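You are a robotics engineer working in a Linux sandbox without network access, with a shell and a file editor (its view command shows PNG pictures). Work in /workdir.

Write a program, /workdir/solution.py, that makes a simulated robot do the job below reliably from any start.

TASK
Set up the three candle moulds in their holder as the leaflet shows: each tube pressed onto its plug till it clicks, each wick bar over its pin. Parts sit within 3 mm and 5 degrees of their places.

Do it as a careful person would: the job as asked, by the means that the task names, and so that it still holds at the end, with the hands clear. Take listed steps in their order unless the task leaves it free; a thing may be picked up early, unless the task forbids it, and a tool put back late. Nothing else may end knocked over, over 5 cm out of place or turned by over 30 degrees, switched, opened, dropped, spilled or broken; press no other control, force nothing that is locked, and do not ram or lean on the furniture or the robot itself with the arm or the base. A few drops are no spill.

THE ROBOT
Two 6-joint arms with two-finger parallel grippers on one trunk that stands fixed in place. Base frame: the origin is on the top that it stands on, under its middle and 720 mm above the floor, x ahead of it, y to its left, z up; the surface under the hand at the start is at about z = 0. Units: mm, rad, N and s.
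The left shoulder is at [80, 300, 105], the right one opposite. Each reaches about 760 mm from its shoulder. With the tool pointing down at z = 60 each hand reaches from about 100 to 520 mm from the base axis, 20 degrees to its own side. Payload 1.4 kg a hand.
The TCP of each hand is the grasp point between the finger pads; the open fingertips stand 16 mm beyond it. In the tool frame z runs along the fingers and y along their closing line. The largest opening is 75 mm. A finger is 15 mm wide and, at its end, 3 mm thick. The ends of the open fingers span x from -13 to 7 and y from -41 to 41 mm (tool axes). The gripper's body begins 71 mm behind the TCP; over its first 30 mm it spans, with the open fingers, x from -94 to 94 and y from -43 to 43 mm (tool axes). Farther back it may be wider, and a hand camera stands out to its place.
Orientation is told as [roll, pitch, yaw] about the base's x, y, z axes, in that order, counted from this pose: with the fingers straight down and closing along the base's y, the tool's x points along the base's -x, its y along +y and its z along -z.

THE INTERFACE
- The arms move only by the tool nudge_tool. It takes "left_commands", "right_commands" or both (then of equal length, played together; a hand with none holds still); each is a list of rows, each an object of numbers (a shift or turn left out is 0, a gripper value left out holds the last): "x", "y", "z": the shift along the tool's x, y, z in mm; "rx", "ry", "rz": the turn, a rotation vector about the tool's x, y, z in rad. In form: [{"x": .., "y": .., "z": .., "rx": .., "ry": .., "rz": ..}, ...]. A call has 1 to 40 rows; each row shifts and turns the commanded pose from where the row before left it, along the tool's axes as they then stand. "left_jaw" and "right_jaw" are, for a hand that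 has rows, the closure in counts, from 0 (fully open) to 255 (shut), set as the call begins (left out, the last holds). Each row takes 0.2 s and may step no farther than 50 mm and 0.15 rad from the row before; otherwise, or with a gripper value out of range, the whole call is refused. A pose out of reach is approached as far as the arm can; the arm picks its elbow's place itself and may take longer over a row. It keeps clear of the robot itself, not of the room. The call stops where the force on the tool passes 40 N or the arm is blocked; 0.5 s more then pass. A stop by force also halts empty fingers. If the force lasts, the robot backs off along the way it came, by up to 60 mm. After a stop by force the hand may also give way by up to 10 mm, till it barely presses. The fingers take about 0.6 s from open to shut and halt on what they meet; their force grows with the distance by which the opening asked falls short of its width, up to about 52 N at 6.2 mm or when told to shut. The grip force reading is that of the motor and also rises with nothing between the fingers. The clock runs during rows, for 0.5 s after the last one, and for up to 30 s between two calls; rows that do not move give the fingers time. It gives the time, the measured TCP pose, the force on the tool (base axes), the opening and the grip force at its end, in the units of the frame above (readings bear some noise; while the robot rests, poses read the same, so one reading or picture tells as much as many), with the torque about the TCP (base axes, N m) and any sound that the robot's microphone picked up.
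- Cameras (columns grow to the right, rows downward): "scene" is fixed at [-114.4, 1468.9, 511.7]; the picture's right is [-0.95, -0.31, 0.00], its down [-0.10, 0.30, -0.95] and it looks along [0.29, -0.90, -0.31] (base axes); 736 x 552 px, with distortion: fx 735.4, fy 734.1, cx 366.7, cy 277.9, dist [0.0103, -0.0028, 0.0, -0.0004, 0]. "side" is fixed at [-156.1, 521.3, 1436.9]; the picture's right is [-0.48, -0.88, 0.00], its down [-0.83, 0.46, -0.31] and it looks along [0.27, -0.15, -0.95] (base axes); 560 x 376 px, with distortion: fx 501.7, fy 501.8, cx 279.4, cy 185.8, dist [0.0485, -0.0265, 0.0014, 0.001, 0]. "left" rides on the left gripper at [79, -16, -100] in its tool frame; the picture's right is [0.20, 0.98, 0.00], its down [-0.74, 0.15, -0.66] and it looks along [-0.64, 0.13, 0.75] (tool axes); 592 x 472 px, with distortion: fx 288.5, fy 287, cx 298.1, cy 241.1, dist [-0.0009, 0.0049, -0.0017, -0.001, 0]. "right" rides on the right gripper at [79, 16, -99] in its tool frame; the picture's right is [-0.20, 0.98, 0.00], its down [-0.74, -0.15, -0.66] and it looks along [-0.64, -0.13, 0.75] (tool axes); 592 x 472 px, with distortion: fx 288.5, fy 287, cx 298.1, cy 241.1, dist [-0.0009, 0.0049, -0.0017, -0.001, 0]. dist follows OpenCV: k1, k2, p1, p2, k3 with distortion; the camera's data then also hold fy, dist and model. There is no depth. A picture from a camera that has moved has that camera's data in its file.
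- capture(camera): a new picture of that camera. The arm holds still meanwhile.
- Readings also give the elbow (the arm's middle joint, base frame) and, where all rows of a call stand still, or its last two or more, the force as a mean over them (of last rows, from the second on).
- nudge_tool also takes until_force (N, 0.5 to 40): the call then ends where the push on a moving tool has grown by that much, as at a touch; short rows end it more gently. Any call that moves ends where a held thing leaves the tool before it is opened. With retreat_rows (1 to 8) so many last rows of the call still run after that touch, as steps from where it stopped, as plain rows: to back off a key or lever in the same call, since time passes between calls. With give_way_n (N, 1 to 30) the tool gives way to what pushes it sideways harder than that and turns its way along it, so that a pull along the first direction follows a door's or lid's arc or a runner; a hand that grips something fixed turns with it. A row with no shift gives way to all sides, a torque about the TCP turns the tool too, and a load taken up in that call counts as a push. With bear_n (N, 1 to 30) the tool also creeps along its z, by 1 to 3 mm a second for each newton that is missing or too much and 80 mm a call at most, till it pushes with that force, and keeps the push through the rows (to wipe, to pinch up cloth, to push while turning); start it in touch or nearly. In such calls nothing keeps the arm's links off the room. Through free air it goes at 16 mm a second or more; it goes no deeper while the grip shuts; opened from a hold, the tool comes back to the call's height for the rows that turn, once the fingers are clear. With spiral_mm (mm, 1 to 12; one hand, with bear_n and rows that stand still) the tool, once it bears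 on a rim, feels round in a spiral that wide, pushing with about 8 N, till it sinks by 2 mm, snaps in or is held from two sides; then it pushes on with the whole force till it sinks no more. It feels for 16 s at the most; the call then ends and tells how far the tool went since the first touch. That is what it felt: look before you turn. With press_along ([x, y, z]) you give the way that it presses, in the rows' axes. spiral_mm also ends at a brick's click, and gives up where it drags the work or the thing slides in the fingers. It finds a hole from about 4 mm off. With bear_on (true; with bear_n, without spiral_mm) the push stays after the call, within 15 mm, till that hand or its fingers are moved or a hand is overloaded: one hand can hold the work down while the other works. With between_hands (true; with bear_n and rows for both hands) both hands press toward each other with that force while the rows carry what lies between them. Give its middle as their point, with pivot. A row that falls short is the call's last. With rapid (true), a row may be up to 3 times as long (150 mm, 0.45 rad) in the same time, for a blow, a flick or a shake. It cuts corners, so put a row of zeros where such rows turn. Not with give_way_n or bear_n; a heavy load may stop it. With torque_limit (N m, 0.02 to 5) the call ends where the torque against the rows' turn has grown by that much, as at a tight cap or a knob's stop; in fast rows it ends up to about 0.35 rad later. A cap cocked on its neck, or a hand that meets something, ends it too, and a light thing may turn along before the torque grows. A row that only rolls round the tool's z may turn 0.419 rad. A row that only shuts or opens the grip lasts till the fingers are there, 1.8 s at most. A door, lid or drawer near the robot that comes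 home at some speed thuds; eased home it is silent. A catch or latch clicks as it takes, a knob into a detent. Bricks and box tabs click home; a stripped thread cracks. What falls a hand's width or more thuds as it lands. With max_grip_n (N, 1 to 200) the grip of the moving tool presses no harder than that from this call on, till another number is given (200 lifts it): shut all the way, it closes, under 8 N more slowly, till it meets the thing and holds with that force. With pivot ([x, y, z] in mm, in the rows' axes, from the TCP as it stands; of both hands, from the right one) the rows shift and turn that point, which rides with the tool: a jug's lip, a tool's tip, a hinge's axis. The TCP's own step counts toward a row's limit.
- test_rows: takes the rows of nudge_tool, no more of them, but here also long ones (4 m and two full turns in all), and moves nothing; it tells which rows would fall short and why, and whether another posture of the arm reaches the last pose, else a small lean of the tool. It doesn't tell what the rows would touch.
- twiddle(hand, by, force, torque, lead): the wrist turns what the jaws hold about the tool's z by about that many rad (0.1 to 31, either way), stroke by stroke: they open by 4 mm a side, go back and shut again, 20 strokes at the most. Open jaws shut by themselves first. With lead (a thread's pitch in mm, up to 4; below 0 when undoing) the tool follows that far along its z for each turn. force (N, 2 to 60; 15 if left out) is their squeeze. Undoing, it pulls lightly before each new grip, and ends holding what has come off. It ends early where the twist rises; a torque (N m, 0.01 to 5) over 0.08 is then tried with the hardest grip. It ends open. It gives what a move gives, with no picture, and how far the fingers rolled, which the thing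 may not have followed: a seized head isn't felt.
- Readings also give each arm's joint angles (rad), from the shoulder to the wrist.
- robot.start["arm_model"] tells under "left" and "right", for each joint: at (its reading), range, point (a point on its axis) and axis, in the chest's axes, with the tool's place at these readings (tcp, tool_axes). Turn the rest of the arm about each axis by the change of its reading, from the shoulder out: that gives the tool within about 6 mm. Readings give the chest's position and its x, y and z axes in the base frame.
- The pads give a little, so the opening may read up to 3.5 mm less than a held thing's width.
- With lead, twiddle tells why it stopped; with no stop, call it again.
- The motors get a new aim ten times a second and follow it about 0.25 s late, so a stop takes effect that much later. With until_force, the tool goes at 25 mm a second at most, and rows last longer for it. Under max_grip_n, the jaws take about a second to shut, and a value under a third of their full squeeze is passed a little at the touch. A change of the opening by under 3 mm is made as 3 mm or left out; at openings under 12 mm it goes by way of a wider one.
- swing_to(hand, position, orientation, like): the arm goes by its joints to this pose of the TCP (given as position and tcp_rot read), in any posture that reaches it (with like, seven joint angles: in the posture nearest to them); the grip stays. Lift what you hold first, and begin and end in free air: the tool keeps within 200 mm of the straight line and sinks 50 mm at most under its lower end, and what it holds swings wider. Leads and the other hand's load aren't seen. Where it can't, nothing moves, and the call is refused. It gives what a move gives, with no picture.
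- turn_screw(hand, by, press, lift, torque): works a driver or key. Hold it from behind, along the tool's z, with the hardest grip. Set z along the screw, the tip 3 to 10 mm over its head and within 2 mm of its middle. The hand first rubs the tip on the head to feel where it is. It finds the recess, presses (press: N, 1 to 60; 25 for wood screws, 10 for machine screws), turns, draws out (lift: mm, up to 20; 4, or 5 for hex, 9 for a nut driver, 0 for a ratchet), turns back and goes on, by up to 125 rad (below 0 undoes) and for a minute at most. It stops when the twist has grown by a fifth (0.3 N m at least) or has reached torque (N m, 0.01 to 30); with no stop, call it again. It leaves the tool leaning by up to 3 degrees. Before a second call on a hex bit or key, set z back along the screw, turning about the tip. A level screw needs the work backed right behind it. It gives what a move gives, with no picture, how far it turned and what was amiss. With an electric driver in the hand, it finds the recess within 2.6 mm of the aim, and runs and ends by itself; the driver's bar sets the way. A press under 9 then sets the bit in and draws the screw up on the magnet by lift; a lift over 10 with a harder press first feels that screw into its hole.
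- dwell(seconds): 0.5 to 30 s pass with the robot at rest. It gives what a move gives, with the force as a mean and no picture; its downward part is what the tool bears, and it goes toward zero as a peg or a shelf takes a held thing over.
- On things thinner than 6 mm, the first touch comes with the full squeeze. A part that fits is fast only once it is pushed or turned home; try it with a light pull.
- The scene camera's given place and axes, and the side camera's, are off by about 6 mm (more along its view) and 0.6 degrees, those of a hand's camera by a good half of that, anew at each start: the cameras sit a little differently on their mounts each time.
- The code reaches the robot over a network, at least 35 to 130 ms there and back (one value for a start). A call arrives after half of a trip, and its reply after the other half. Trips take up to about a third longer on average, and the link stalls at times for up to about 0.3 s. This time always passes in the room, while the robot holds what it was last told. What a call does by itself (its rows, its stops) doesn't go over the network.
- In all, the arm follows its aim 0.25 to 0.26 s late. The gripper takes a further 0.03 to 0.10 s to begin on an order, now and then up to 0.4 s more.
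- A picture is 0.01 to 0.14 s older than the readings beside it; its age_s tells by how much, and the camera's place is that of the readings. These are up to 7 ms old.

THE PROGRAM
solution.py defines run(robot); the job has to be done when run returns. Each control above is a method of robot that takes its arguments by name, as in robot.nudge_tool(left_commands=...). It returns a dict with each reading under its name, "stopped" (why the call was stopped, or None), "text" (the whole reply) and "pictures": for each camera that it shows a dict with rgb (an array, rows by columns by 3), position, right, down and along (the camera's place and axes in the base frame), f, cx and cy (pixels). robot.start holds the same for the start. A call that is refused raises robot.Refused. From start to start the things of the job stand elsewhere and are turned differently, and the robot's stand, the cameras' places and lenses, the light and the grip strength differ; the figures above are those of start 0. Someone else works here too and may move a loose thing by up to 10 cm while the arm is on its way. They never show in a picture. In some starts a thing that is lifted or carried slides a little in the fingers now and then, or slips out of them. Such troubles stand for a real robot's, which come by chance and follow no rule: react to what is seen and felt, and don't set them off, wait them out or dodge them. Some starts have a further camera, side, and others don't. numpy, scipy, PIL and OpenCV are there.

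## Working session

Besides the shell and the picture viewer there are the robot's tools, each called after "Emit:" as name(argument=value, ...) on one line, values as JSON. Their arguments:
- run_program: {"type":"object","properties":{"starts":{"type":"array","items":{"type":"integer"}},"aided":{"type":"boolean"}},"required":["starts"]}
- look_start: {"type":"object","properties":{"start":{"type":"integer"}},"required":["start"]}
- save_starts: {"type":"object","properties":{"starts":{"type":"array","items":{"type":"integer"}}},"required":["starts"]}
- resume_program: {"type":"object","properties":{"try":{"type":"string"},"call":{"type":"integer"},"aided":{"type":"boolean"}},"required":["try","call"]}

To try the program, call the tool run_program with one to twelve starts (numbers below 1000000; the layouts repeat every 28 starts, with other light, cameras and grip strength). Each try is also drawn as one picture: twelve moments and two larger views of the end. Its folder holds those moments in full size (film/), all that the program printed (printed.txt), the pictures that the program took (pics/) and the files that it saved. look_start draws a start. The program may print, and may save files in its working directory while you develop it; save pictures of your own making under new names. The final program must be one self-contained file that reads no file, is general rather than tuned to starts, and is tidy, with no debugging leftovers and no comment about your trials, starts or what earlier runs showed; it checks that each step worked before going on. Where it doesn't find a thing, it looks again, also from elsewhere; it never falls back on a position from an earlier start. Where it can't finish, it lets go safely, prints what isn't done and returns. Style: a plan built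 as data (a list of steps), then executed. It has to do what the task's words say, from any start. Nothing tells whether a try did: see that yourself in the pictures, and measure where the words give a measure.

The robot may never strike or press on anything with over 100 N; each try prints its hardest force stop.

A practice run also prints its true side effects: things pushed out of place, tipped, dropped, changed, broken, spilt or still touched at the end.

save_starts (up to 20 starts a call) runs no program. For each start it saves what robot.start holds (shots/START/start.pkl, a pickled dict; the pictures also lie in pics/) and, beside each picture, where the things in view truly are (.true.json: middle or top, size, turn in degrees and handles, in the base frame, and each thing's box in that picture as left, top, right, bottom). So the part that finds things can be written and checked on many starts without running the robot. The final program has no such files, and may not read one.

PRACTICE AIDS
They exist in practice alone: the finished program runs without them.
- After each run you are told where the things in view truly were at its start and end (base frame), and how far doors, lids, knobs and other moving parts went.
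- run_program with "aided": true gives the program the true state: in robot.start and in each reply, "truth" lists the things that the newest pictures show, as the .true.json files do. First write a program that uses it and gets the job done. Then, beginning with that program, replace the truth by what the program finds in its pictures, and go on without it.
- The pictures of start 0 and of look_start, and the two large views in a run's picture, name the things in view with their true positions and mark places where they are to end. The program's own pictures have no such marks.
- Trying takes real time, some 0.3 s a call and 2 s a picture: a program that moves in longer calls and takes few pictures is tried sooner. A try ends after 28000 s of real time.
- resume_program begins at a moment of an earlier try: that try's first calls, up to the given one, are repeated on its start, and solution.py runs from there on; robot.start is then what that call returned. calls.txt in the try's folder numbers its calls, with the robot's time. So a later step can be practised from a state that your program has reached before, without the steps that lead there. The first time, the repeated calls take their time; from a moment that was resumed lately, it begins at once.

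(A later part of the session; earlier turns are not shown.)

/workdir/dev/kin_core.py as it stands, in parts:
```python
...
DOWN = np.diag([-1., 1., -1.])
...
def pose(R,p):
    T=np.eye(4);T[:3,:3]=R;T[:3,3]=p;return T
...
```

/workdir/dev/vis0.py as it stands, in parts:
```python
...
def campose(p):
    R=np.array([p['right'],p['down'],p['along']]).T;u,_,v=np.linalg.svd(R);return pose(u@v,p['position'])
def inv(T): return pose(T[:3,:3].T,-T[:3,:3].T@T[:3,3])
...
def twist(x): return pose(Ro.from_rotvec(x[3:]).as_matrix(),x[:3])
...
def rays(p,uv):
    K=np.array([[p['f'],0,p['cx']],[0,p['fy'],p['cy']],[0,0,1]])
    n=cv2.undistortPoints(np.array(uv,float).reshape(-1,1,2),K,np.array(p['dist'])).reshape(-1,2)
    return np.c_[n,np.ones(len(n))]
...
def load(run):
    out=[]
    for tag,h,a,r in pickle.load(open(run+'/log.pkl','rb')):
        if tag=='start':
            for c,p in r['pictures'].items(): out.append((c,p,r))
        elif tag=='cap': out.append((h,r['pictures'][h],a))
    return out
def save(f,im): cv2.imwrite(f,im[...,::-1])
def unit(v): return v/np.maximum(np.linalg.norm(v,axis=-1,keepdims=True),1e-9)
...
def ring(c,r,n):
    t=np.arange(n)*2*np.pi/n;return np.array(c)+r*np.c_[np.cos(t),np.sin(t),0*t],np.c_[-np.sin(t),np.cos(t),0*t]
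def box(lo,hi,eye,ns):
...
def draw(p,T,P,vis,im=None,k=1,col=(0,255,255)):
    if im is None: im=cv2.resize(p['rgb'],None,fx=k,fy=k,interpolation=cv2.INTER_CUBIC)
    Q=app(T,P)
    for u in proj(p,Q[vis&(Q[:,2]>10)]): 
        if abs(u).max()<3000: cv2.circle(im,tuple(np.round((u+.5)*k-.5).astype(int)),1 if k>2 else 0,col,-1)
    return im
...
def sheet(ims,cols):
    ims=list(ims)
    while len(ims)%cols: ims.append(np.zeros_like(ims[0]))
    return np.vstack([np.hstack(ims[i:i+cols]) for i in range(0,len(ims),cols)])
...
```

View /workdir/pics/a.png

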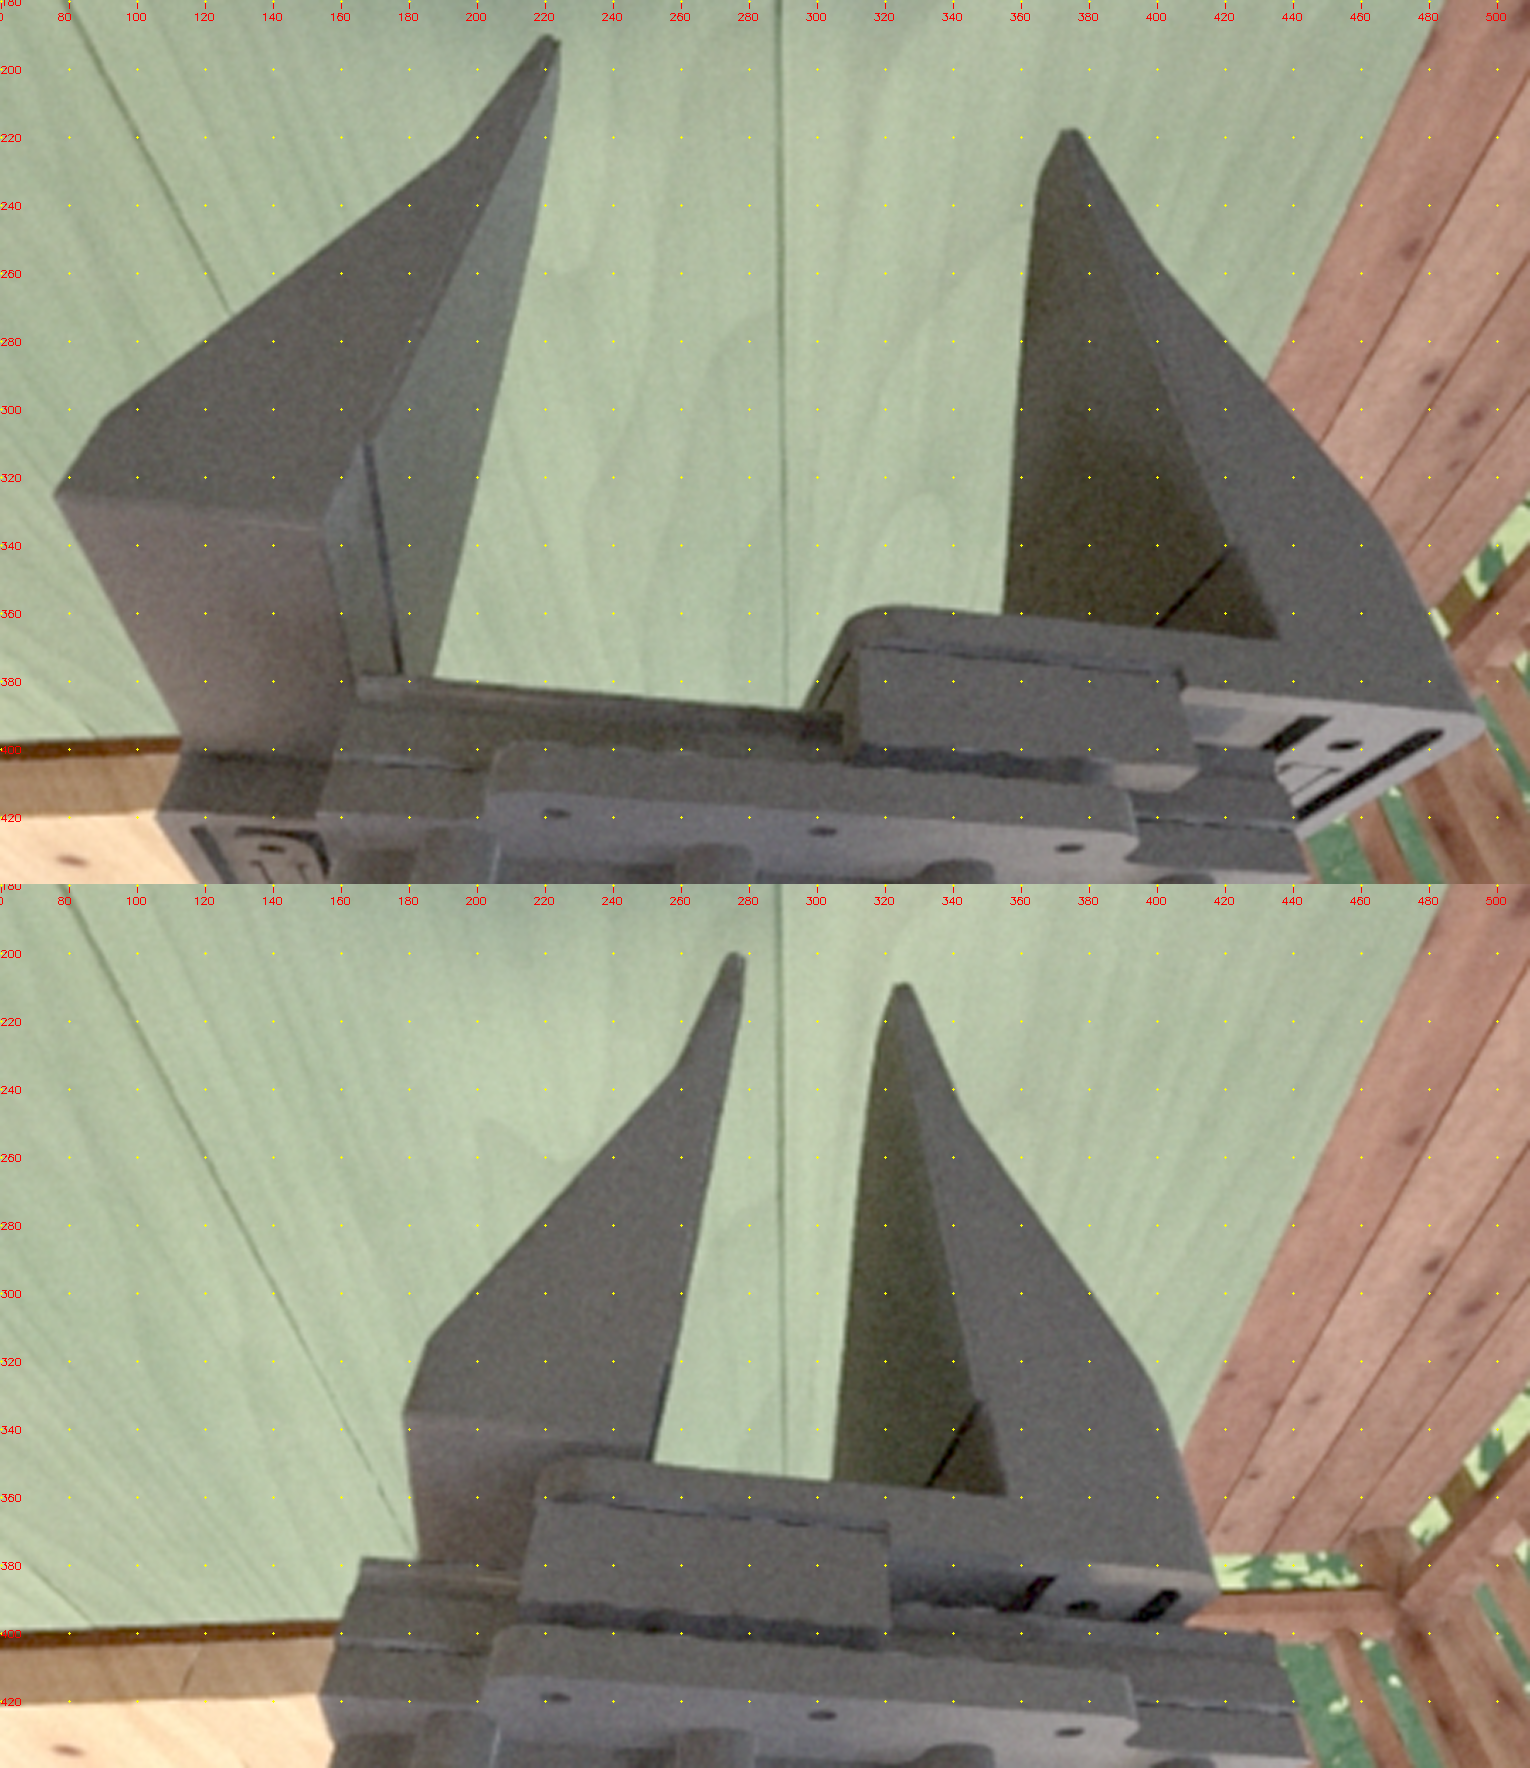

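```bash
cd /workdir; cat > dev/t.py <<'E'
from vis0 import *
D=load('runs/006_start4');p=D[4][1]
M0=np.array([[0.2032, -0.7385, -0.6429, 76.9816], [0.9791, 0.1532, 0.1335, -15.7793], [-0.0001, -0.6566, 0.7542, -97.1584], [0.0, 0.0, 0.0, 1.0]])
M=M0@twist(np.r_[-.2,-1.4,-11.7,np.radians([-.37,.04,.06])])
def tri(os,ds):
    A=sum(np.eye(3)-np.outer(d,d) for d in ds);b=sum((np.eye(3)-np.outer(d,d))@o for o,d in zip(os,ds));X=np.linalg.solve(A,b);return X,[np.linalg.norm(np.cross(X-o,d)).round(2) for o,d in zip(os,ds)]
px=lambda a,o:((a[0]/3.4-.5+60),((a[1]-o)/3.4-.5+180))
for s,n,a,b in [(-1,'tip',(547,36),(735,953)),(-1,'knee',(457,148),(679,1065)),(-1,'sh',(105,415),(428,1340)),(-1,'corner',(54,494),(403,1411)),(-1,'inner',(326,530),(648,1447)),(-1,'slit',(367,443),(668,1362)),(1,'tip',(1072,129),(903,984)),(1,'knee',(1155,255),(968,1113)),(1,'sh',(1365,497),(1148,1368)),(1,'base',(1485,717),(1219,1572)),(1,'slit',(1232,552),(978,1400)),(1,'inner',(1280,640),(1006,1496)),(1,'block',(850,620),(535,1468))]:
    ds=[unit(M[:3,:3]@rays(p,[px(q,o)])[0]) for q,o in ((a,0),(b,884))]
    print(s,n,*tri([M[:3,3]-[0,s*37.5,0],M[:3,3]-[0,s*11,0]],ds))
def onplane(uv,ax,val):
    d=M[:3,:3]@rays(p,[uv])[0];return M[:3,3]+d*(val-M[ax,3])/d[ax]
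for a in [(560,45),(557,90),(548,140),(500,380),(433,678)]: print('innerL',onplane(px(a,0),1,-37.5))
for a in [(1060,133),(1042,175),(1033,220),(1018,400),(1003,612)]: print('innerR',onplane(px(a,0),1,37.5))
for a in [(360,677),(815,712)]: print('rail',onplane(px(a,0),2,-72))
print('rail',onplane(px((1273,1608),884),2,-72))
# side view of the gripper from the scene camera
D=load('runs/005_start4');sc=[d for d in D if d[0]=='scene'][2:]
for (c,p,r),ax,pts in [(sc[0],1,{'tip':(323,249),'tip2':(319,236),'fx':(432,209),'back':(352,62),'mid':(347,130),'cam':(509,252),'camtop':(522,240),'stalk':(477,133),'motor':(570,62),'motor2':(448,140),'box':(415,42),'mo3':(500,30)})]:
    T=pose(Ro.from_euler('xyz',r['left_tcp_rot']).as_matrix()@DOWN,r['left_position']);C=inv(T)@campose(p)
    for k,uv in pts.items():
        d=C[:3,:3]@rays(p,[uv])[0];yy={'tip':40,'tip2':40,'fx':62,'back':55,'mid':45,'cam':-16,'camtop':-16}.get(k,0);print(k,C[:3,3]+d*(yy-C[1,3])/d[1])
for (c,p,r),pts in [(sc[2],{'tipA':(296,763-552),'tipB':(383,813-552),'A':(316,645-552),'B':(459,738-552),'B2':(455,722-552),'railA':(346,655-552),'railB':(443,688-552),'m1':(402,603-552),'m2':(466,622-552)})]:
    T=pose(Ro.from_euler('xyz',r['left_tcp_rot']).as_matrix()@DOWN,r['left_position']);C=inv(T)@campose(p);print(C[:3,3])
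    for k,uv in pts.items():
        d=C[:3,:3]@rays(p,[uv])[0];yy={'m1':-44,'m2':-44}.get(k,0);print(k,C[:3,3]+d*(yy-C[0,3])/d[0])
# mast
ims=[]
for s,c in [(0,'scene'),(1,'scene'),(13,'scene'),(20,'side'),(10,'scene'),(3,'scene')]:
    st=pickle.load(open(f'shots/{s}/start.pkl','rb'));p=st['pictures'][c];T=inv(campose(p))
    L=[ring([0,0,0],56,40),ring([0,0,42],56,40),ring([0,0,110],40,30)]+[ring([-.28*(z-110),0,z],25,16) for z in range(150,1000,100)]+[ring([60,y,z],45,30) for y in (-300,300) for z in (0,60)]+[(box([25,y-100,0],[95,y+100,8],np.zeros(3),(9,20,2)))[k][:2] for y in (-300,300) for k in range(12)]
    P=np.concatenate([l[0] for l in L]);im=draw(p,T,P,np.ones(len(P),bool),k=2);im=cv2.dilate(im,np.ones((2,2)));ims.append(cv2.resize(im,(640,480),interpolation=cv2.INTER_AREA))
save('pics/a.png',sheet(ims,3))
E
python3 dev/t.py
```

```text
-1 tip [ 7.12 -1.5  13.79] [np.float64(0.04), np.float64(0.04)]
-1 knee [  6.56  -6.89 -12.27] [np.float64(0.09), np.float64(0.09)]
-1 sh [  6.49 -24.86 -54.37] [np.float64(0.18), np.float64(0.18)]
-1 corner [  6.41 -24.88 -61.63] [np.float64(0.1), np.float64(0.1)]
-1 inner [  5.38  -4.46 -61.93] [np.float64(0.02), np.float64(0.02)]
-1 slit [  6.44  -3.71 -53.99] [np.float64(0.03), np.float64(0.03)]
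1 tip [ 6.32  1.66 14.37] [np.float64(0.01), np.float64(0.01)]
1 knee [ 4.04  9.44 -9.53] [np.float64(0.18), np.float64(0.18)]
1 sh [  1.66  26.45 -44.07] [np.float64(0.71), np.float64(0.71)]
1 base [  5.18  24.87 -68.46] [np.float64(0.2), np.float64(0.2)]
1 slit [  5.99   4.08 -54.5 ] [np.float64(0.37), np.float64(0.37)]
1 inner [  6.65   5.23 -63.91] [np.float64(0.05), np.float64(0.05)]
1 block [  6.25 -35.36 -65.49] [np.float64(0.22), np.float64(0.22)]
innerL [  4.68 -37.5   15.84]
innerL [ -2.61 -37.5   14.91]
innerL [ -7.44 -37.5    8.96]
innerL [-25.96 -37.5  -20.9 ]
innerL [-40.28 -37.5  -54.68]
innerR [ 5.46 37.5  14.03]
innerR [-2.5  37.5  13.45]
innerR [-8.5  37.5   9.41]
innerR [-25.82  37.5  -12.81]
innerR [-43.74  37.5  -37.57]
rail [  2.02 -36.25 -72.  ]
rail [  2.44  -0.16 -72.  ]
rail [  7.62  38.36 -72.  ]
tip [10.94 40.   22.78]
tip2 [ 1.07 40.   21.61]
fx [  7.58  62.   -59.17]
back [-99.66  55.   -45.72]
mid [-60.34  45.   -25.62]
cam [  82.94  -16.   -103.61]
camtop [  77.47  -16.   -116.27]
stalk [ -17.64    0.   -109.77]
motor [ -39.66    0.   -187.48]
motor2 [-20.9   0.  -88.4]
box [-93.9    0.   -90.53]
mo3 [ -78.86    0.   -148.47]
[ 544.38   57.64 -112.23]
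tipA [ 0.   32.37 20.63]
tipB [  0.   -44.53  16.92]
A [  0.    66.38 -61.04]
B [  0.   -58.97 -63.23]
B2 [  0.   -49.42 -71.34]
railA [  0.    44.6  -67.13]
railB [  0.   -27.44 -86.77]
m1 [ -44.     29.18 -119.7 ]
m2 [ -44.    -19.77 -135.51]
```

View /workdir/pics/a.png

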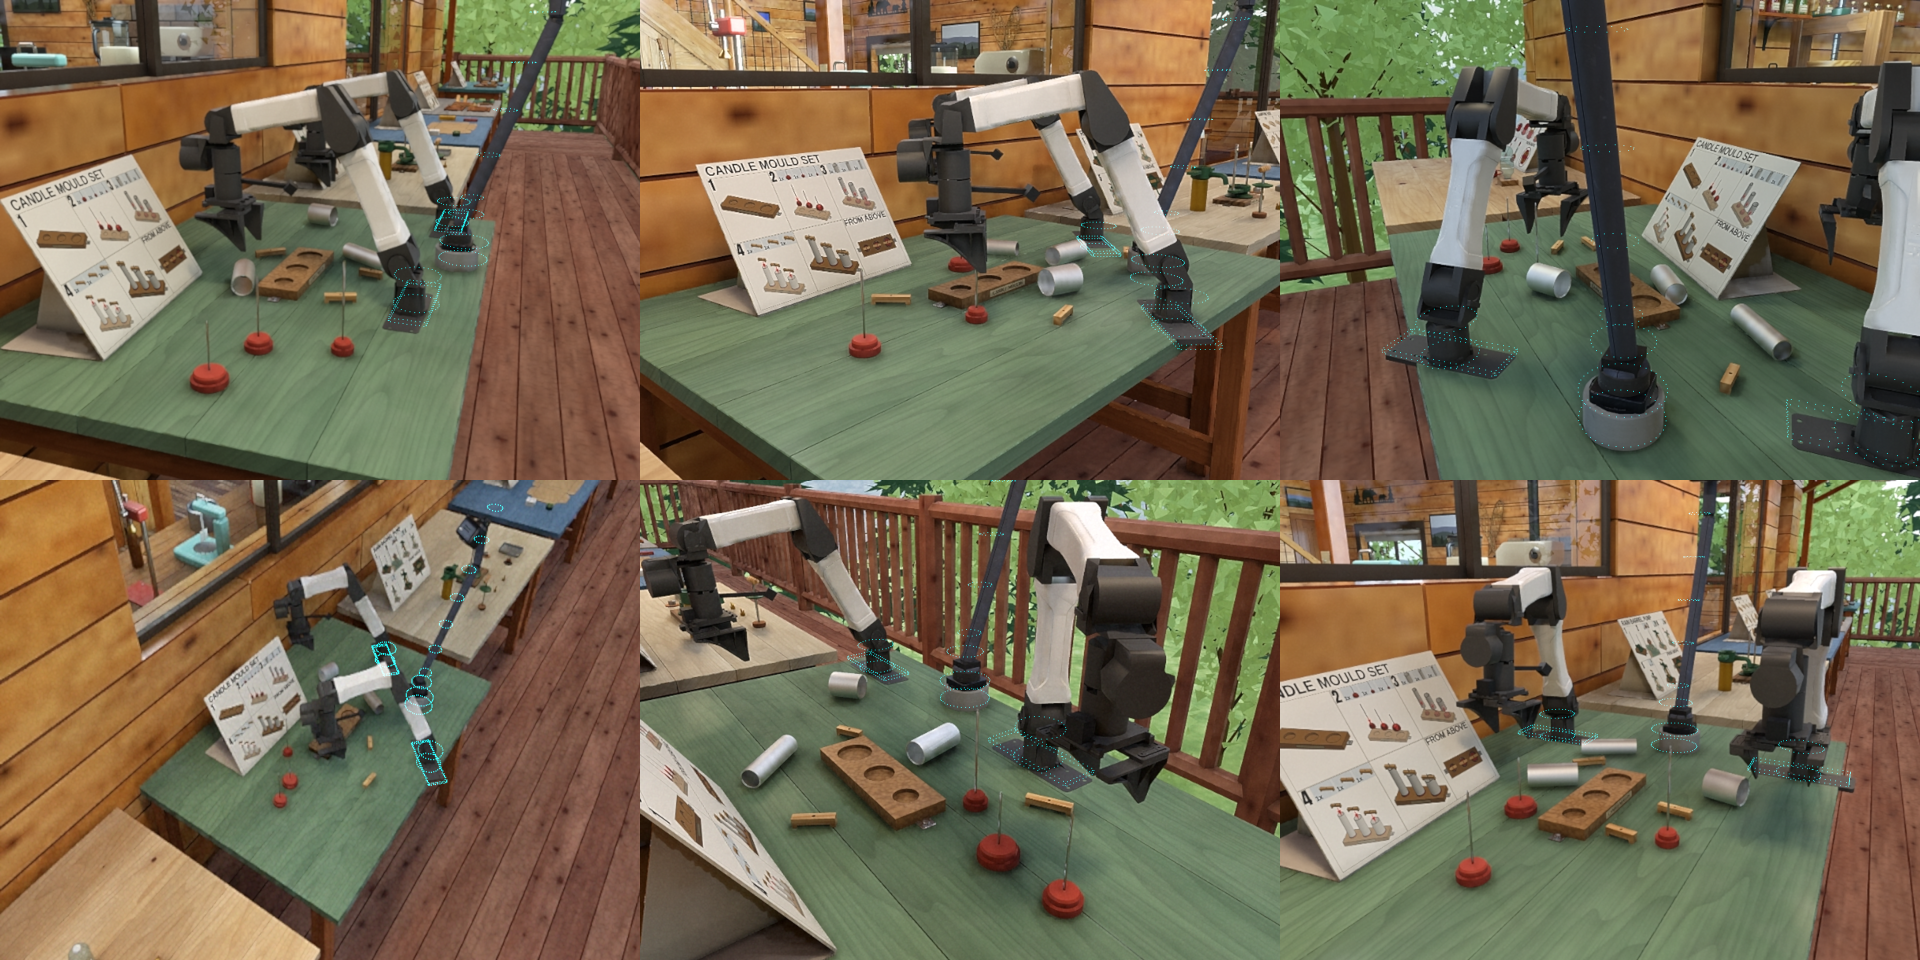

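```bash
cd /workdir; ls; ls dev; cat dev/kin_core.py; cat dev/exlib.py
```

```text
dev
pics
runs
shots
solution.py
start0
crop.py
ex1.py
exlib.py
fit5.pkl
k0.py
kin.py
kin_core.py
sheet.py
t.py
tab.py
vis0.py
import numpy as np
from scipy.spatial.transform import Rotation as Ro
DOWN = np.diag([-1., 1., -1.])
SIDE = {'left': 1., 'right': -1.}
UPPER, FORE, FORE_BEND = 264.05, np.hypot(245., 60.), np.arctan2(60., 245.)
WRIST, TCP_OFF = 74., np.array([44., 0., 166.3])
LO = np.array([-2.58309, -1.53589, 0.03491, -1.53589, 0.03491, -2.05949])
HI = np.array([3.01942, 2.05949, 3.05433, 1.53589, 3.10669, 2.05949])
def rx(a): c,s=np.cos(a),np.sin(a); return np.array([[1,0,0],[0,c,-s],[0,s,c]])
def ry(a): c,s=np.cos(a),np.sin(a); return np.array([[c,0,s],[0,1,0],[-s,0,c]])
def rz(a): c,s=np.cos(a),np.sin(a); return np.array([[c,-s,0],[s,c,0],[0,0,1]])
def pose(R,p):
    T=np.eye(4);T[:3,:3]=R;T[:3,3]=p;return T
def chain(hand,q):
    s=SIDE[hand]
    base=np.array([60.,300.*s,105.])
    R1=rz(-s*q[0]); sh=base+R1@[20.,0,0]
    R2=R1@ry(q[1]); el=sh+R2@[0,0,UPPER]
    R3=R2@ry(q[2]-np.pi/2); w4=el+R3@[245.,0,60.]
    R4=R3@ry(q[3]-np.pi/2); w=w4+R4@[0,0,-WRIST]
    R5=R4@rx(s*(q[4]-np.pi/2)); R6=R5@rz(s*q[5])@DOWN
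    pts=np.array([base,sh,el,w4,w,w]); axes=np.array([[0,0,-s],R1[:,1],R1[:,1],R1[:,1],s*R4[:,0],s*R5[:,2]])
    return pose(R6,w+R6@TCP_OFF),pts,axes
def fk(hand,q): return chain(hand,q)[0]
def ik(hand,T):
    s=SIDE[hand];R=T[:3,:3]
    w=T[:3,3]-R@TCP_OFF-[60.,300.*s,105.]
    az=np.arctan2(w[1],w[0])
    M=rz(-az)@R@DOWN
    a5=np.arcsin(np.clip(-M[1,2],-1,1)); pitch=np.arctan2(M[0,2],M[2,2]); a6=np.arctan2(M[1,0],M[1,1])
    r=np.hypot(w[0],w[1])-20+WRIST*np.sin(pitch); h=w[2]+WRIST*np.cos(pitch)
    d=np.hypot(r,h); c=(d*d-UPPER**2-FORE**2)/(2*UPPER*FORE)
    if abs(c)>1: return None
    bend=np.arccos(c)
    q2=np.arctan2(r,h)-np.arctan2(FORE*np.sin(bend),UPPER+FORE*np.cos(bend))
    q3=bend+FORE_BEND
    return np.array([-s*az,q2,q3,pitch+np.pi-q2-q3,np.pi/2+s*a5,s*a6])
def margin(q): return -1. if q is None else float(np.minimum(q-LO,HI-q).min())
import time,pickle
np.set_printoptions(precision=2,suppress=True,linewidth=170)
def read_pose(r,h): return pose(Ro.from_euler('xyz',r[h+'_tcp_rot']).as_matrix()@DOWN,r[h+'_position'])
def row(A,B):
    s=A[:3,:3].T@(B[:3,3]-A[:3,3]);w=Ro.from_matrix(A[:3,:3].T@B[:3,:3]).as_rotvec()
    return dict(zip(['x','y','z','rx','ry','rz'],map(float,[*s,*w])))
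def line(A,B,step=40,turn=0.12):
    d=np.linalg.norm(B[:3,3]-A[:3,3]);w=Ro.from_matrix(A[:3,:3].T@B[:3,:3]).as_rotvec()
    n=max(1,int(np.ceil(max(d/step,np.linalg.norm(w)/turn))))
    return [pose(A[:3,:3]@Ro.from_rotvec(w*k/n).as_matrix(),A[:3,3]+(B[:3,3]-A[:3,3])*k/n) for k in range(1,n+1)]
class Ex:
    def __init__(s,robot):
        s.robot=robot;s.cmd={h:read_pose(robot.start,h) for h in SIDE};s.log=[];s.last=robot.start;s.n=0
        s.log.append(('start',None,None,robot.start))
    def note(s,tag,h,r,quiet=False):
        T=read_pose(r,h);cmd=s.cmd[h];s.last=r
        if not quiet: print(s.n,tag,h,'t',r['clock'],'p',T[:3,3],'err',T[:3,3]-cmd[:3,3],np.degrees(Ro.from_matrix(T[:3,:3]@cmd[:3,:3].T).as_rotvec()),'F',r[h+'_ft_force'],'op',r[h+'_opening'],r[h+'_gripper_force'],r['stopped'],r.get('sound',''))
        s.log.append((tag,h,cmd.copy(),r))
    def path(s,h,P,tag='go',quiet=False,**kw):
        P=[s.cmd[h]]+P
        rows=[row(a,b) for a,b in zip(P,P[1:])]
        for i in range(0,len(rows),40):
            r=s.robot.nudge_tool(**{h+'_commands':rows[i:i+40]},**kw);s.n+=1
        s.cmd[h]=P[-1];s.note(tag,h,r,quiet);return r
    def go(s,h,T,step=40,still=1,**kw): return s.path(h,line(s.cmd[h],T,step)+[T]*still,**kw)
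    def goj(s,h,T,**kw):
        a=ik(h,s.cmd[h]);b=ik(h,T);n=1
        while True:
            P=[fk(h,a+(b-a)*k/n) for k in range(n+1)]
            rr=[row(x,y) for x,y in zip(P,P[1:])]
            if all(np.linalg.norm([r['x'],r['y'],r['z']])<45 and np.linalg.norm([r['rx'],r['ry'],r['rz']])<.14 for r in rr): break
            n+=1
        return s.path(h,P[1:]+[T],**kw)
    def cap(s,c):
        r=s.robot.capture(camera=c);s.n+=1;s.log.append(('cap',c,{k:v for k,v in s.last.items() if k!='pictures'},r));return r
    def save(s): pickle.dump(s.log,open('log.pkl','wb'))
```

```bash
cd /workdir; cat dev/vis0.py; cat dev/ex1.py; cat dev/tab.py
```

```text
import numpy as np,cv2,pickle
from scipy.spatial.transform import Rotation as Ro
from scipy.ndimage import map_coordinates
from kin import *
np.set_printoptions(precision=2,suppress=True,linewidth=170)
def campose(p):
    R=np.array([p['right'],p['down'],p['along']]).T;u,_,v=np.linalg.svd(R);return pose(u@v,p['position'])
def inv(T): return pose(T[:3,:3].T,-T[:3,:3].T@T[:3,3])
def app(T,P): return P@T[:3,:3].T+T[:3,3]
def twist(x): return pose(Ro.from_rotvec(x[3:]).as_matrix(),x[:3])
def untwist(T): return np.r_[T[:3,3],Ro.from_matrix(T[:3,:3]).as_rotvec()]
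def proj(p,Q):
    z=np.maximum(Q[...,2],1.);x=Q[...,0]/z;y=Q[...,1]/z;k1,k2,p1,p2,k3=p['dist'];r=np.minimum(x*x+y*y,3)
    g=1+r*(k1+r*(k2+r*k3))
    return np.stack([p['f']*(x*g+2*p1*x*y+p2*(r+2*x*x))+p['cx'],p['fy']*(y*g+p1*(r+2*y*y)+2*p2*x*y)+p['cy']],-1)
def rays(p,uv):
    K=np.array([[p['f'],0,p['cx']],[0,p['fy'],p['cy']],[0,0,1]])
    n=cv2.undistortPoints(np.array(uv,float).reshape(-1,1,2),K,np.array(p['dist'])).reshape(-1,2)
    return np.c_[n,np.ones(len(n))]
def ortho(p,C,z,x0,x1,y0,y1,res=1.):
    X,Y=np.meshgrid(np.arange(x0,x1,res),np.arange(y1,y0,-res));P=np.stack([X,Y,X*0+z],-1)
    uv=proj(p,app(inv(C),P)).astype(np.float32)
    return cv2.remap(p['rgb'],uv[...,0],uv[...,1],cv2.INTER_LINEAR)
def load(run):
    out=[]
    for tag,h,a,r in pickle.load(open(run+'/log.pkl','rb')):
        if tag=='start':
            for c,p in r['pictures'].items(): out.append((c,p,r))
        elif tag=='cap': out.append((h,r['pictures'][h],a))
    return out
def save(f,im): cv2.imwrite(f,im[...,::-1])
def unit(v): return v/np.maximum(np.linalg.norm(v,axis=-1,keepdims=True),1e-9)
def feat(p):
    if 'feat' not in p:
        a=np.log(p['rgb'].astype(np.float32)+12)
        p['feat']=np.dstack([cv2.GaussianBlur(a.mean(2),(0,0),.7),2*cv2.GaussianBlur(a[...,0]-a[...,1],(0,0),.9),1.5*cv2.GaussianBlur(a[...,1]-a[...,2],(0,0),.9)])
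    return p['feat']
def seg(a,b,n):
    t=(np.arange(n)+.5)/n;a=np.array(a,float);b=np.array(b,float);return a+t[:,None]*(b-a),np.tile(unit(b-a),(n,1))
def ring(c,r,n):
    t=np.arange(n)*2*np.pi/n;return np.array(c)+r*np.c_[np.cos(t),np.sin(t),0*t],np.c_[-np.sin(t),np.cos(t),0*t]
def box(lo,hi,eye,ns):
    out=[];B=np.array([lo,hi],float)
    for ax in range(3):
        u,v=(ax+1)%3,(ax+2)%3
        for i in (0,1):
            for j in (0,1):
                a=np.zeros(3);a[u]=B[i,u];a[v]=B[j,v];b=a.copy();a[ax]=B[0,ax];b[ax]=B[1,ax]
                f1=(eye[u]-B[i,u])*(2*i-1);f2=(eye[v]-B[j,v])*(2*j-1);d=np.linalg.norm(eye-(a+b)/2)
                P,T=seg(a,b,ns[ax]);vis=max(f1,f2)>0
                if ax<2 and a[2]==B[0,2] and max(f1,f2)<.25*d: vis=False
                out.append((P,T,np.full(len(P),vis)))
    return out
def cat(L): return [np.concatenate(x) for x in zip(*L)]
def gripmask(p):
    if 'grip' not in p:
        a=cv2.GaussianBlur(p['rgb'],(0,0),1).astype(int);m=((a.max(2)-a.min(2)<14+.08*a.max(2))&(a.max(2)<130)).astype(np.uint8)
        m=cv2.morphologyEx(m,cv2.MORPH_OPEN,np.ones((3,3)));n,l=cv2.connectedComponents(m);k=np.bincount(l[-40:].ravel())[1:].argmax()+1
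        p['grip']=cv2.dilate((l==k).astype(np.uint8),np.ones((9,9)))>0 if p['f']<300 else m*0>0
    return p['grip']
def profiles(p,T,P,Tg,vis,rng,step=.5):
    Q=app(T,P);uv=proj(p,Q);t=unit(proj(p,app(T,P+.2*Tg))-uv);n=np.c_[-t[:,1],t[:,0]];h,w=p['rgb'].shape[:2]
    ok=vis&(Q[:,2]>20)&(uv[:,0]>3)&(uv[:,0]<w-4)&(uv[:,1]>5)&(uv[:,1]<h-4)
    idx=np.nonzero(ok)[0];idx=idx[~gripmask(p)[uv[idx,1].astype(int),uv[idx,0].astype(int)]]
    if len(idx)==0: return idx,uv[idx],n[idx],None,None
    s=np.arange(-rng-1,rng+1.01,step);X=0
    for k in (-1.5,0,1.5):
        g=(uv[idx,None]+s[None,:,None]*n[idx,None]+k*t[idx,None]).astype(np.float32)
        X=X+cv2.remap(feat(p),g[...,0],g[...,1],cv2.INTER_LINEAR,borderMode=cv2.BORDER_REPLICATE)/3
    k=int(round(1/step));G=np.linalg.norm(X[:,2*k:]-X[:,:-2*k],axis=2)
    return idx,uv[idx],n[idx],s[k:-k],G
def match(p,T,P,Tg,vis,rng,thr=.1):
    idx,uv,n,s,G=profiles(p,T,P,Tg,vis,rng)
    if len(idx)==0: return idx,uv,n,np.zeros(0)
    pk=np.zeros_like(G);pk[:,1:-1]=np.where((G[:,1:-1]>=G[:,:-2])&(G[:,1:-1]>G[:,2:]),G[:,1:-1],0)
    k=np.clip((np.minimum(pk,.4)*np.exp(-.5*(s/rng)**2)).argmax(1),1,len(s)-2);i=np.arange(len(k));a,b,c=G[i,k-1],G[i,k],G[i,k+1]
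    off=s[k]+.5*np.clip(.5*(a-c)/np.minimum(a-2*b+c,-1e-6),-1,1);g=pk[i,k]>thr
    return idx[g],(uv+off[:,None]*n)[g],n[g],np.minimum(b[g],.3)/.3
def coarse(p,T,P,Tg,vis,R=36):
    F=feat(p);gx=cv2.Sobel(F,-1,1,0)/4;gy=cv2.Sobel(F,-1,0,1)/4;gm=gripmask(p);gx[gm]=0;gy[gm]=0;best=(-1,)
    h,w=gm.shape;E=[]
    for k in range(8):
        a=k*np.pi/8;e=np.minimum(np.maximum(np.linalg.norm(gx*np.cos(a)+gy*np.sin(a),axis=2)-.7*np.linalg.norm(gy*np.cos(a)-gx*np.sin(a),axis=2),0),.25).astype(np.float32)
        E.append(cv2.copyMakeBorder(cv2.GaussianBlur(cv2.dilate(e,np.ones((3,3))),(0,0),1.5),2*R,2*R,2*R,2*R,0))
    for roll in np.radians([-4,-2,0,2,4]):
      for sc in (-8,0,8):
        U=twist(np.array([0,0,sc,0,0,roll]))@T;Q=app(U,P);uv=proj(p,Q);t=proj(p,app(U,P+.2*Tg))-uv;k=np.round(np.arctan2(t[:,0],-t[:,1])/(np.pi/8)).astype(int)%8
        ok=vis&(Q[:,2]>20)&(uv[:,0]>-R+1)&(uv[:,0]<w+R-2)&(uv[:,1]>-R+1)&(uv[:,1]<h+R-2);S=np.zeros((2*R+1,2*R+1))
        for (u,v),kk in zip(np.round(uv[ok]).astype(int),k[ok]): S+=E[kk][v+R:v+3*R+1,u+R:u+3*R+1]
        j=np.unravel_index(S.argmax(),S.shape)
        if S.max()>best[0]:
            c=np.clip(uv[ok],0,[w,h]).mean(0) if ok.any() else np.array([w/2,h/2]);r=unit(rays(p,[c,c+[j[1]-R,j[0]-R]]));best=(S.max(),twist(np.r_[0,0,0,np.cross(r[0],r[1])])@U)
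    return best[1]
def fitpose(p,T,model,rngs=(8,5,3,2,2)):
    for rng in rngs:
        P,Tg,vis=model(inv(T)[:3,3]);idx,uv,n,w=match(p,T,P,Tg,vis,rng)
        if len(idx)<20: return T,0,9,None
        for it in range(4):
            f=lambda x:((proj(p,app(twist(x)@T,P[idx]))-uv)*n).sum(1)
            r=f(np.zeros(6));J=np.array([(f(e*1e-4)-r)/1e-4 for e in np.eye(6)]).T;W=w/(1+(r/(.2*rng))**2)
            H=J.T@(J*W[:,None]);T=twist(-np.linalg.solve(H+np.diag([.01]*3+[100]*3),J.T@(W*r)))@T
    return T,(abs(r)<1).sum(),np.median(abs(r)),H
def draw(p,T,P,vis,im=None,k=1,col=(0,255,255)):
    if im is None: im=cv2.resize(p['rgb'],None,fx=k,fy=k,interpolation=cv2.INTER_CUBIC)
    Q=app(T,P)
    for u in proj(p,Q[vis&(Q[:,2]>10)]): 
        if abs(u).max()<3000: cv2.circle(im,tuple(np.round((u+.5)*k-.5).astype(int)),1 if k>2 else 0,col,-1)
    return im
def holder_model(g):
    def m(eye):
        L=box([g[0],-g[2]/2,0],[g[1],g[2]/2,g[3]],eye,(50,20,4))
        for x,r in zip(g[4:7],g[7:10]): L.append((*ring([x,0,g[3]],r,48),np.ones(48,bool)))
        return cat(L)
    return m
def sheet(ims,cols):
    ims=list(ims)
    while len(ims)%cols: ims.append(np.zeros_like(ims[0]))
    return np.vstack([np.hstack(ims[i:i+cols]) for i in range(0,len(ims),cols)])
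def hidden_lathe(P,eye,prof):
    d=unit(eye-P);s=np.r_[np.arange(.6,8,.6),np.arange(8,80,1.5)];X=P[:,None]+d[:,None]*s[None,:,None]
    r=np.interp(X[...,2],[z+1e-4*i for i,(_,z) in enumerate(prof)],[r for r,_ in prof],left=-1,right=-1)
    return ((np.hypot(X[...,0],X[...,1])<r-.1)&(X[...,2]>prof[0][1]+.05)).any(1)
def lathe(prof,eye,n=48,rings=None):
    L=[];a=np.arctan2(eye[1],eye[0]);d=np.hypot(eye[0],eye[1])
    for i,(r,z) in enumerate(prof):
        if rings is None or i in rings: L.append(ring([0,0,z],r,n))
    for (r0,z0),(r1,z1) in zip(prof,prof[1:]):
        if abs(r0-r1)<1e-6 and z1-z0>3:
            for sg in (-1,1):
                b=a+sg*np.arccos(min(r0/d,1));u=np.array([np.cos(b),np.sin(b),0])*r0;L.append(seg(u+[0,0,z0],u+[0,0,z1],6 if z1-z0<30 else 30))
    P,T=cat(L);return P,T,~hidden_lathe(P,eye,prof)
def run(robot):
    e=Ex(robot);h='left'
    def jerr(tag):
        q=ik(h,read_pose(e.last,h));c=ik(h,e.cmd[h]);print(tag,np.degrees(c-q),e.last[h+'_ft_force'],e.last[h+'_torque'],e.last['stopped'])
    e.go(h,pose(ry(-.35)@DOWN,[400,295,230]),quiet=True)
    e.goj(h,pose(rz(.6)@DOWN,[330,480,110]),quiet=True)
    for j in [0,60,120,180,255,0]:
        e.path(h,[e.cmd[h]]*5,left_jaw=j);e.cap(h)
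    q0=ik(h,e.cmd[h])
    for d in [0,.5,1,1.5,2,2.5,2,1.5,1,.5,0,-.5,-1,-1.5,-2,-1.8,-1.6,-1.4,-1.2,-1,-.8,-.6,-.4,-.2,0]:
        e.path(h,[fk(h,q0+np.radians(d))]*2,quiet=True);jerr(d)
    e.path(h,[e.cmd[h]]*4,left_jaw=255)
    for R,p in [(rz(.6),[330,480]),(rz(.6)@ry(-.7),[370,510]),(rz(.6)@rx(.6)@rz(1.5),[330,480])]:
        e.goj(h,pose(R@DOWN,[*p,70]),quiet=True)
        for z in [40,25,20,15,10,5,0,-10,-20,-30,-45]:
            r=e.go(h,pose(R@DOWN,[*p,z]),step=10,still=2,quiet=True);print(z,r[h+'_position'],end=' ');jerr('')
            if r['stopped']: print(r['text']);e.cmd[h]=read_pose(r,h);break
        e.go(h,pose(R@DOWN,[*p,70]))
    h='right'
    e.go(h,pose(ry(-.35)@DOWN,[340,-295,230]),quiet=True)
    e.goj(h,pose(rz(1.2)@DOWN,[170,-60,130]),quiet=True)
    for j in [0,60,120,180,255,0]:
        e.path(h,[e.cmd[h]]*5,right_jaw=j);e.cap(h)
    e.save()
import json,glob,os,pickle,numpy as np
for s in sorted(int(x) for x in os.listdir('shots')):
    if not os.path.exists(f'shots/{s}/start.pkl'): continue
    st=pickle.load(open(f'shots/{s}/start.pkl','rb'))
    t=json.load(open(f'shots/{s}/pics/000_scene.true.json'))['things']
    print('start',s,list(st['pictures']),'scene',st['pictures']['scene']['position'],st['pictures']['scene']['rgb'].shape, st['pictures']['scene']['f'],'side',st['pictures'].get('side',{}).get('position'), 'L',st['left_position'],st['pictures']['left']['rgb'].shape,st['pictures']['left']['f'])
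    print('   ',' | '.join(f"{x['name'].replace(' mould','').replace(' wick','')} {x['centre'][0]:.0f},{x['centre'][1]:.0f} y{x['yaw']:.0f} t{x['tilt']}" for x in sorted(t,key=lambda x:x['name'][::-1])))
    print('   ', {tuple(x['size']) for x in t})
```

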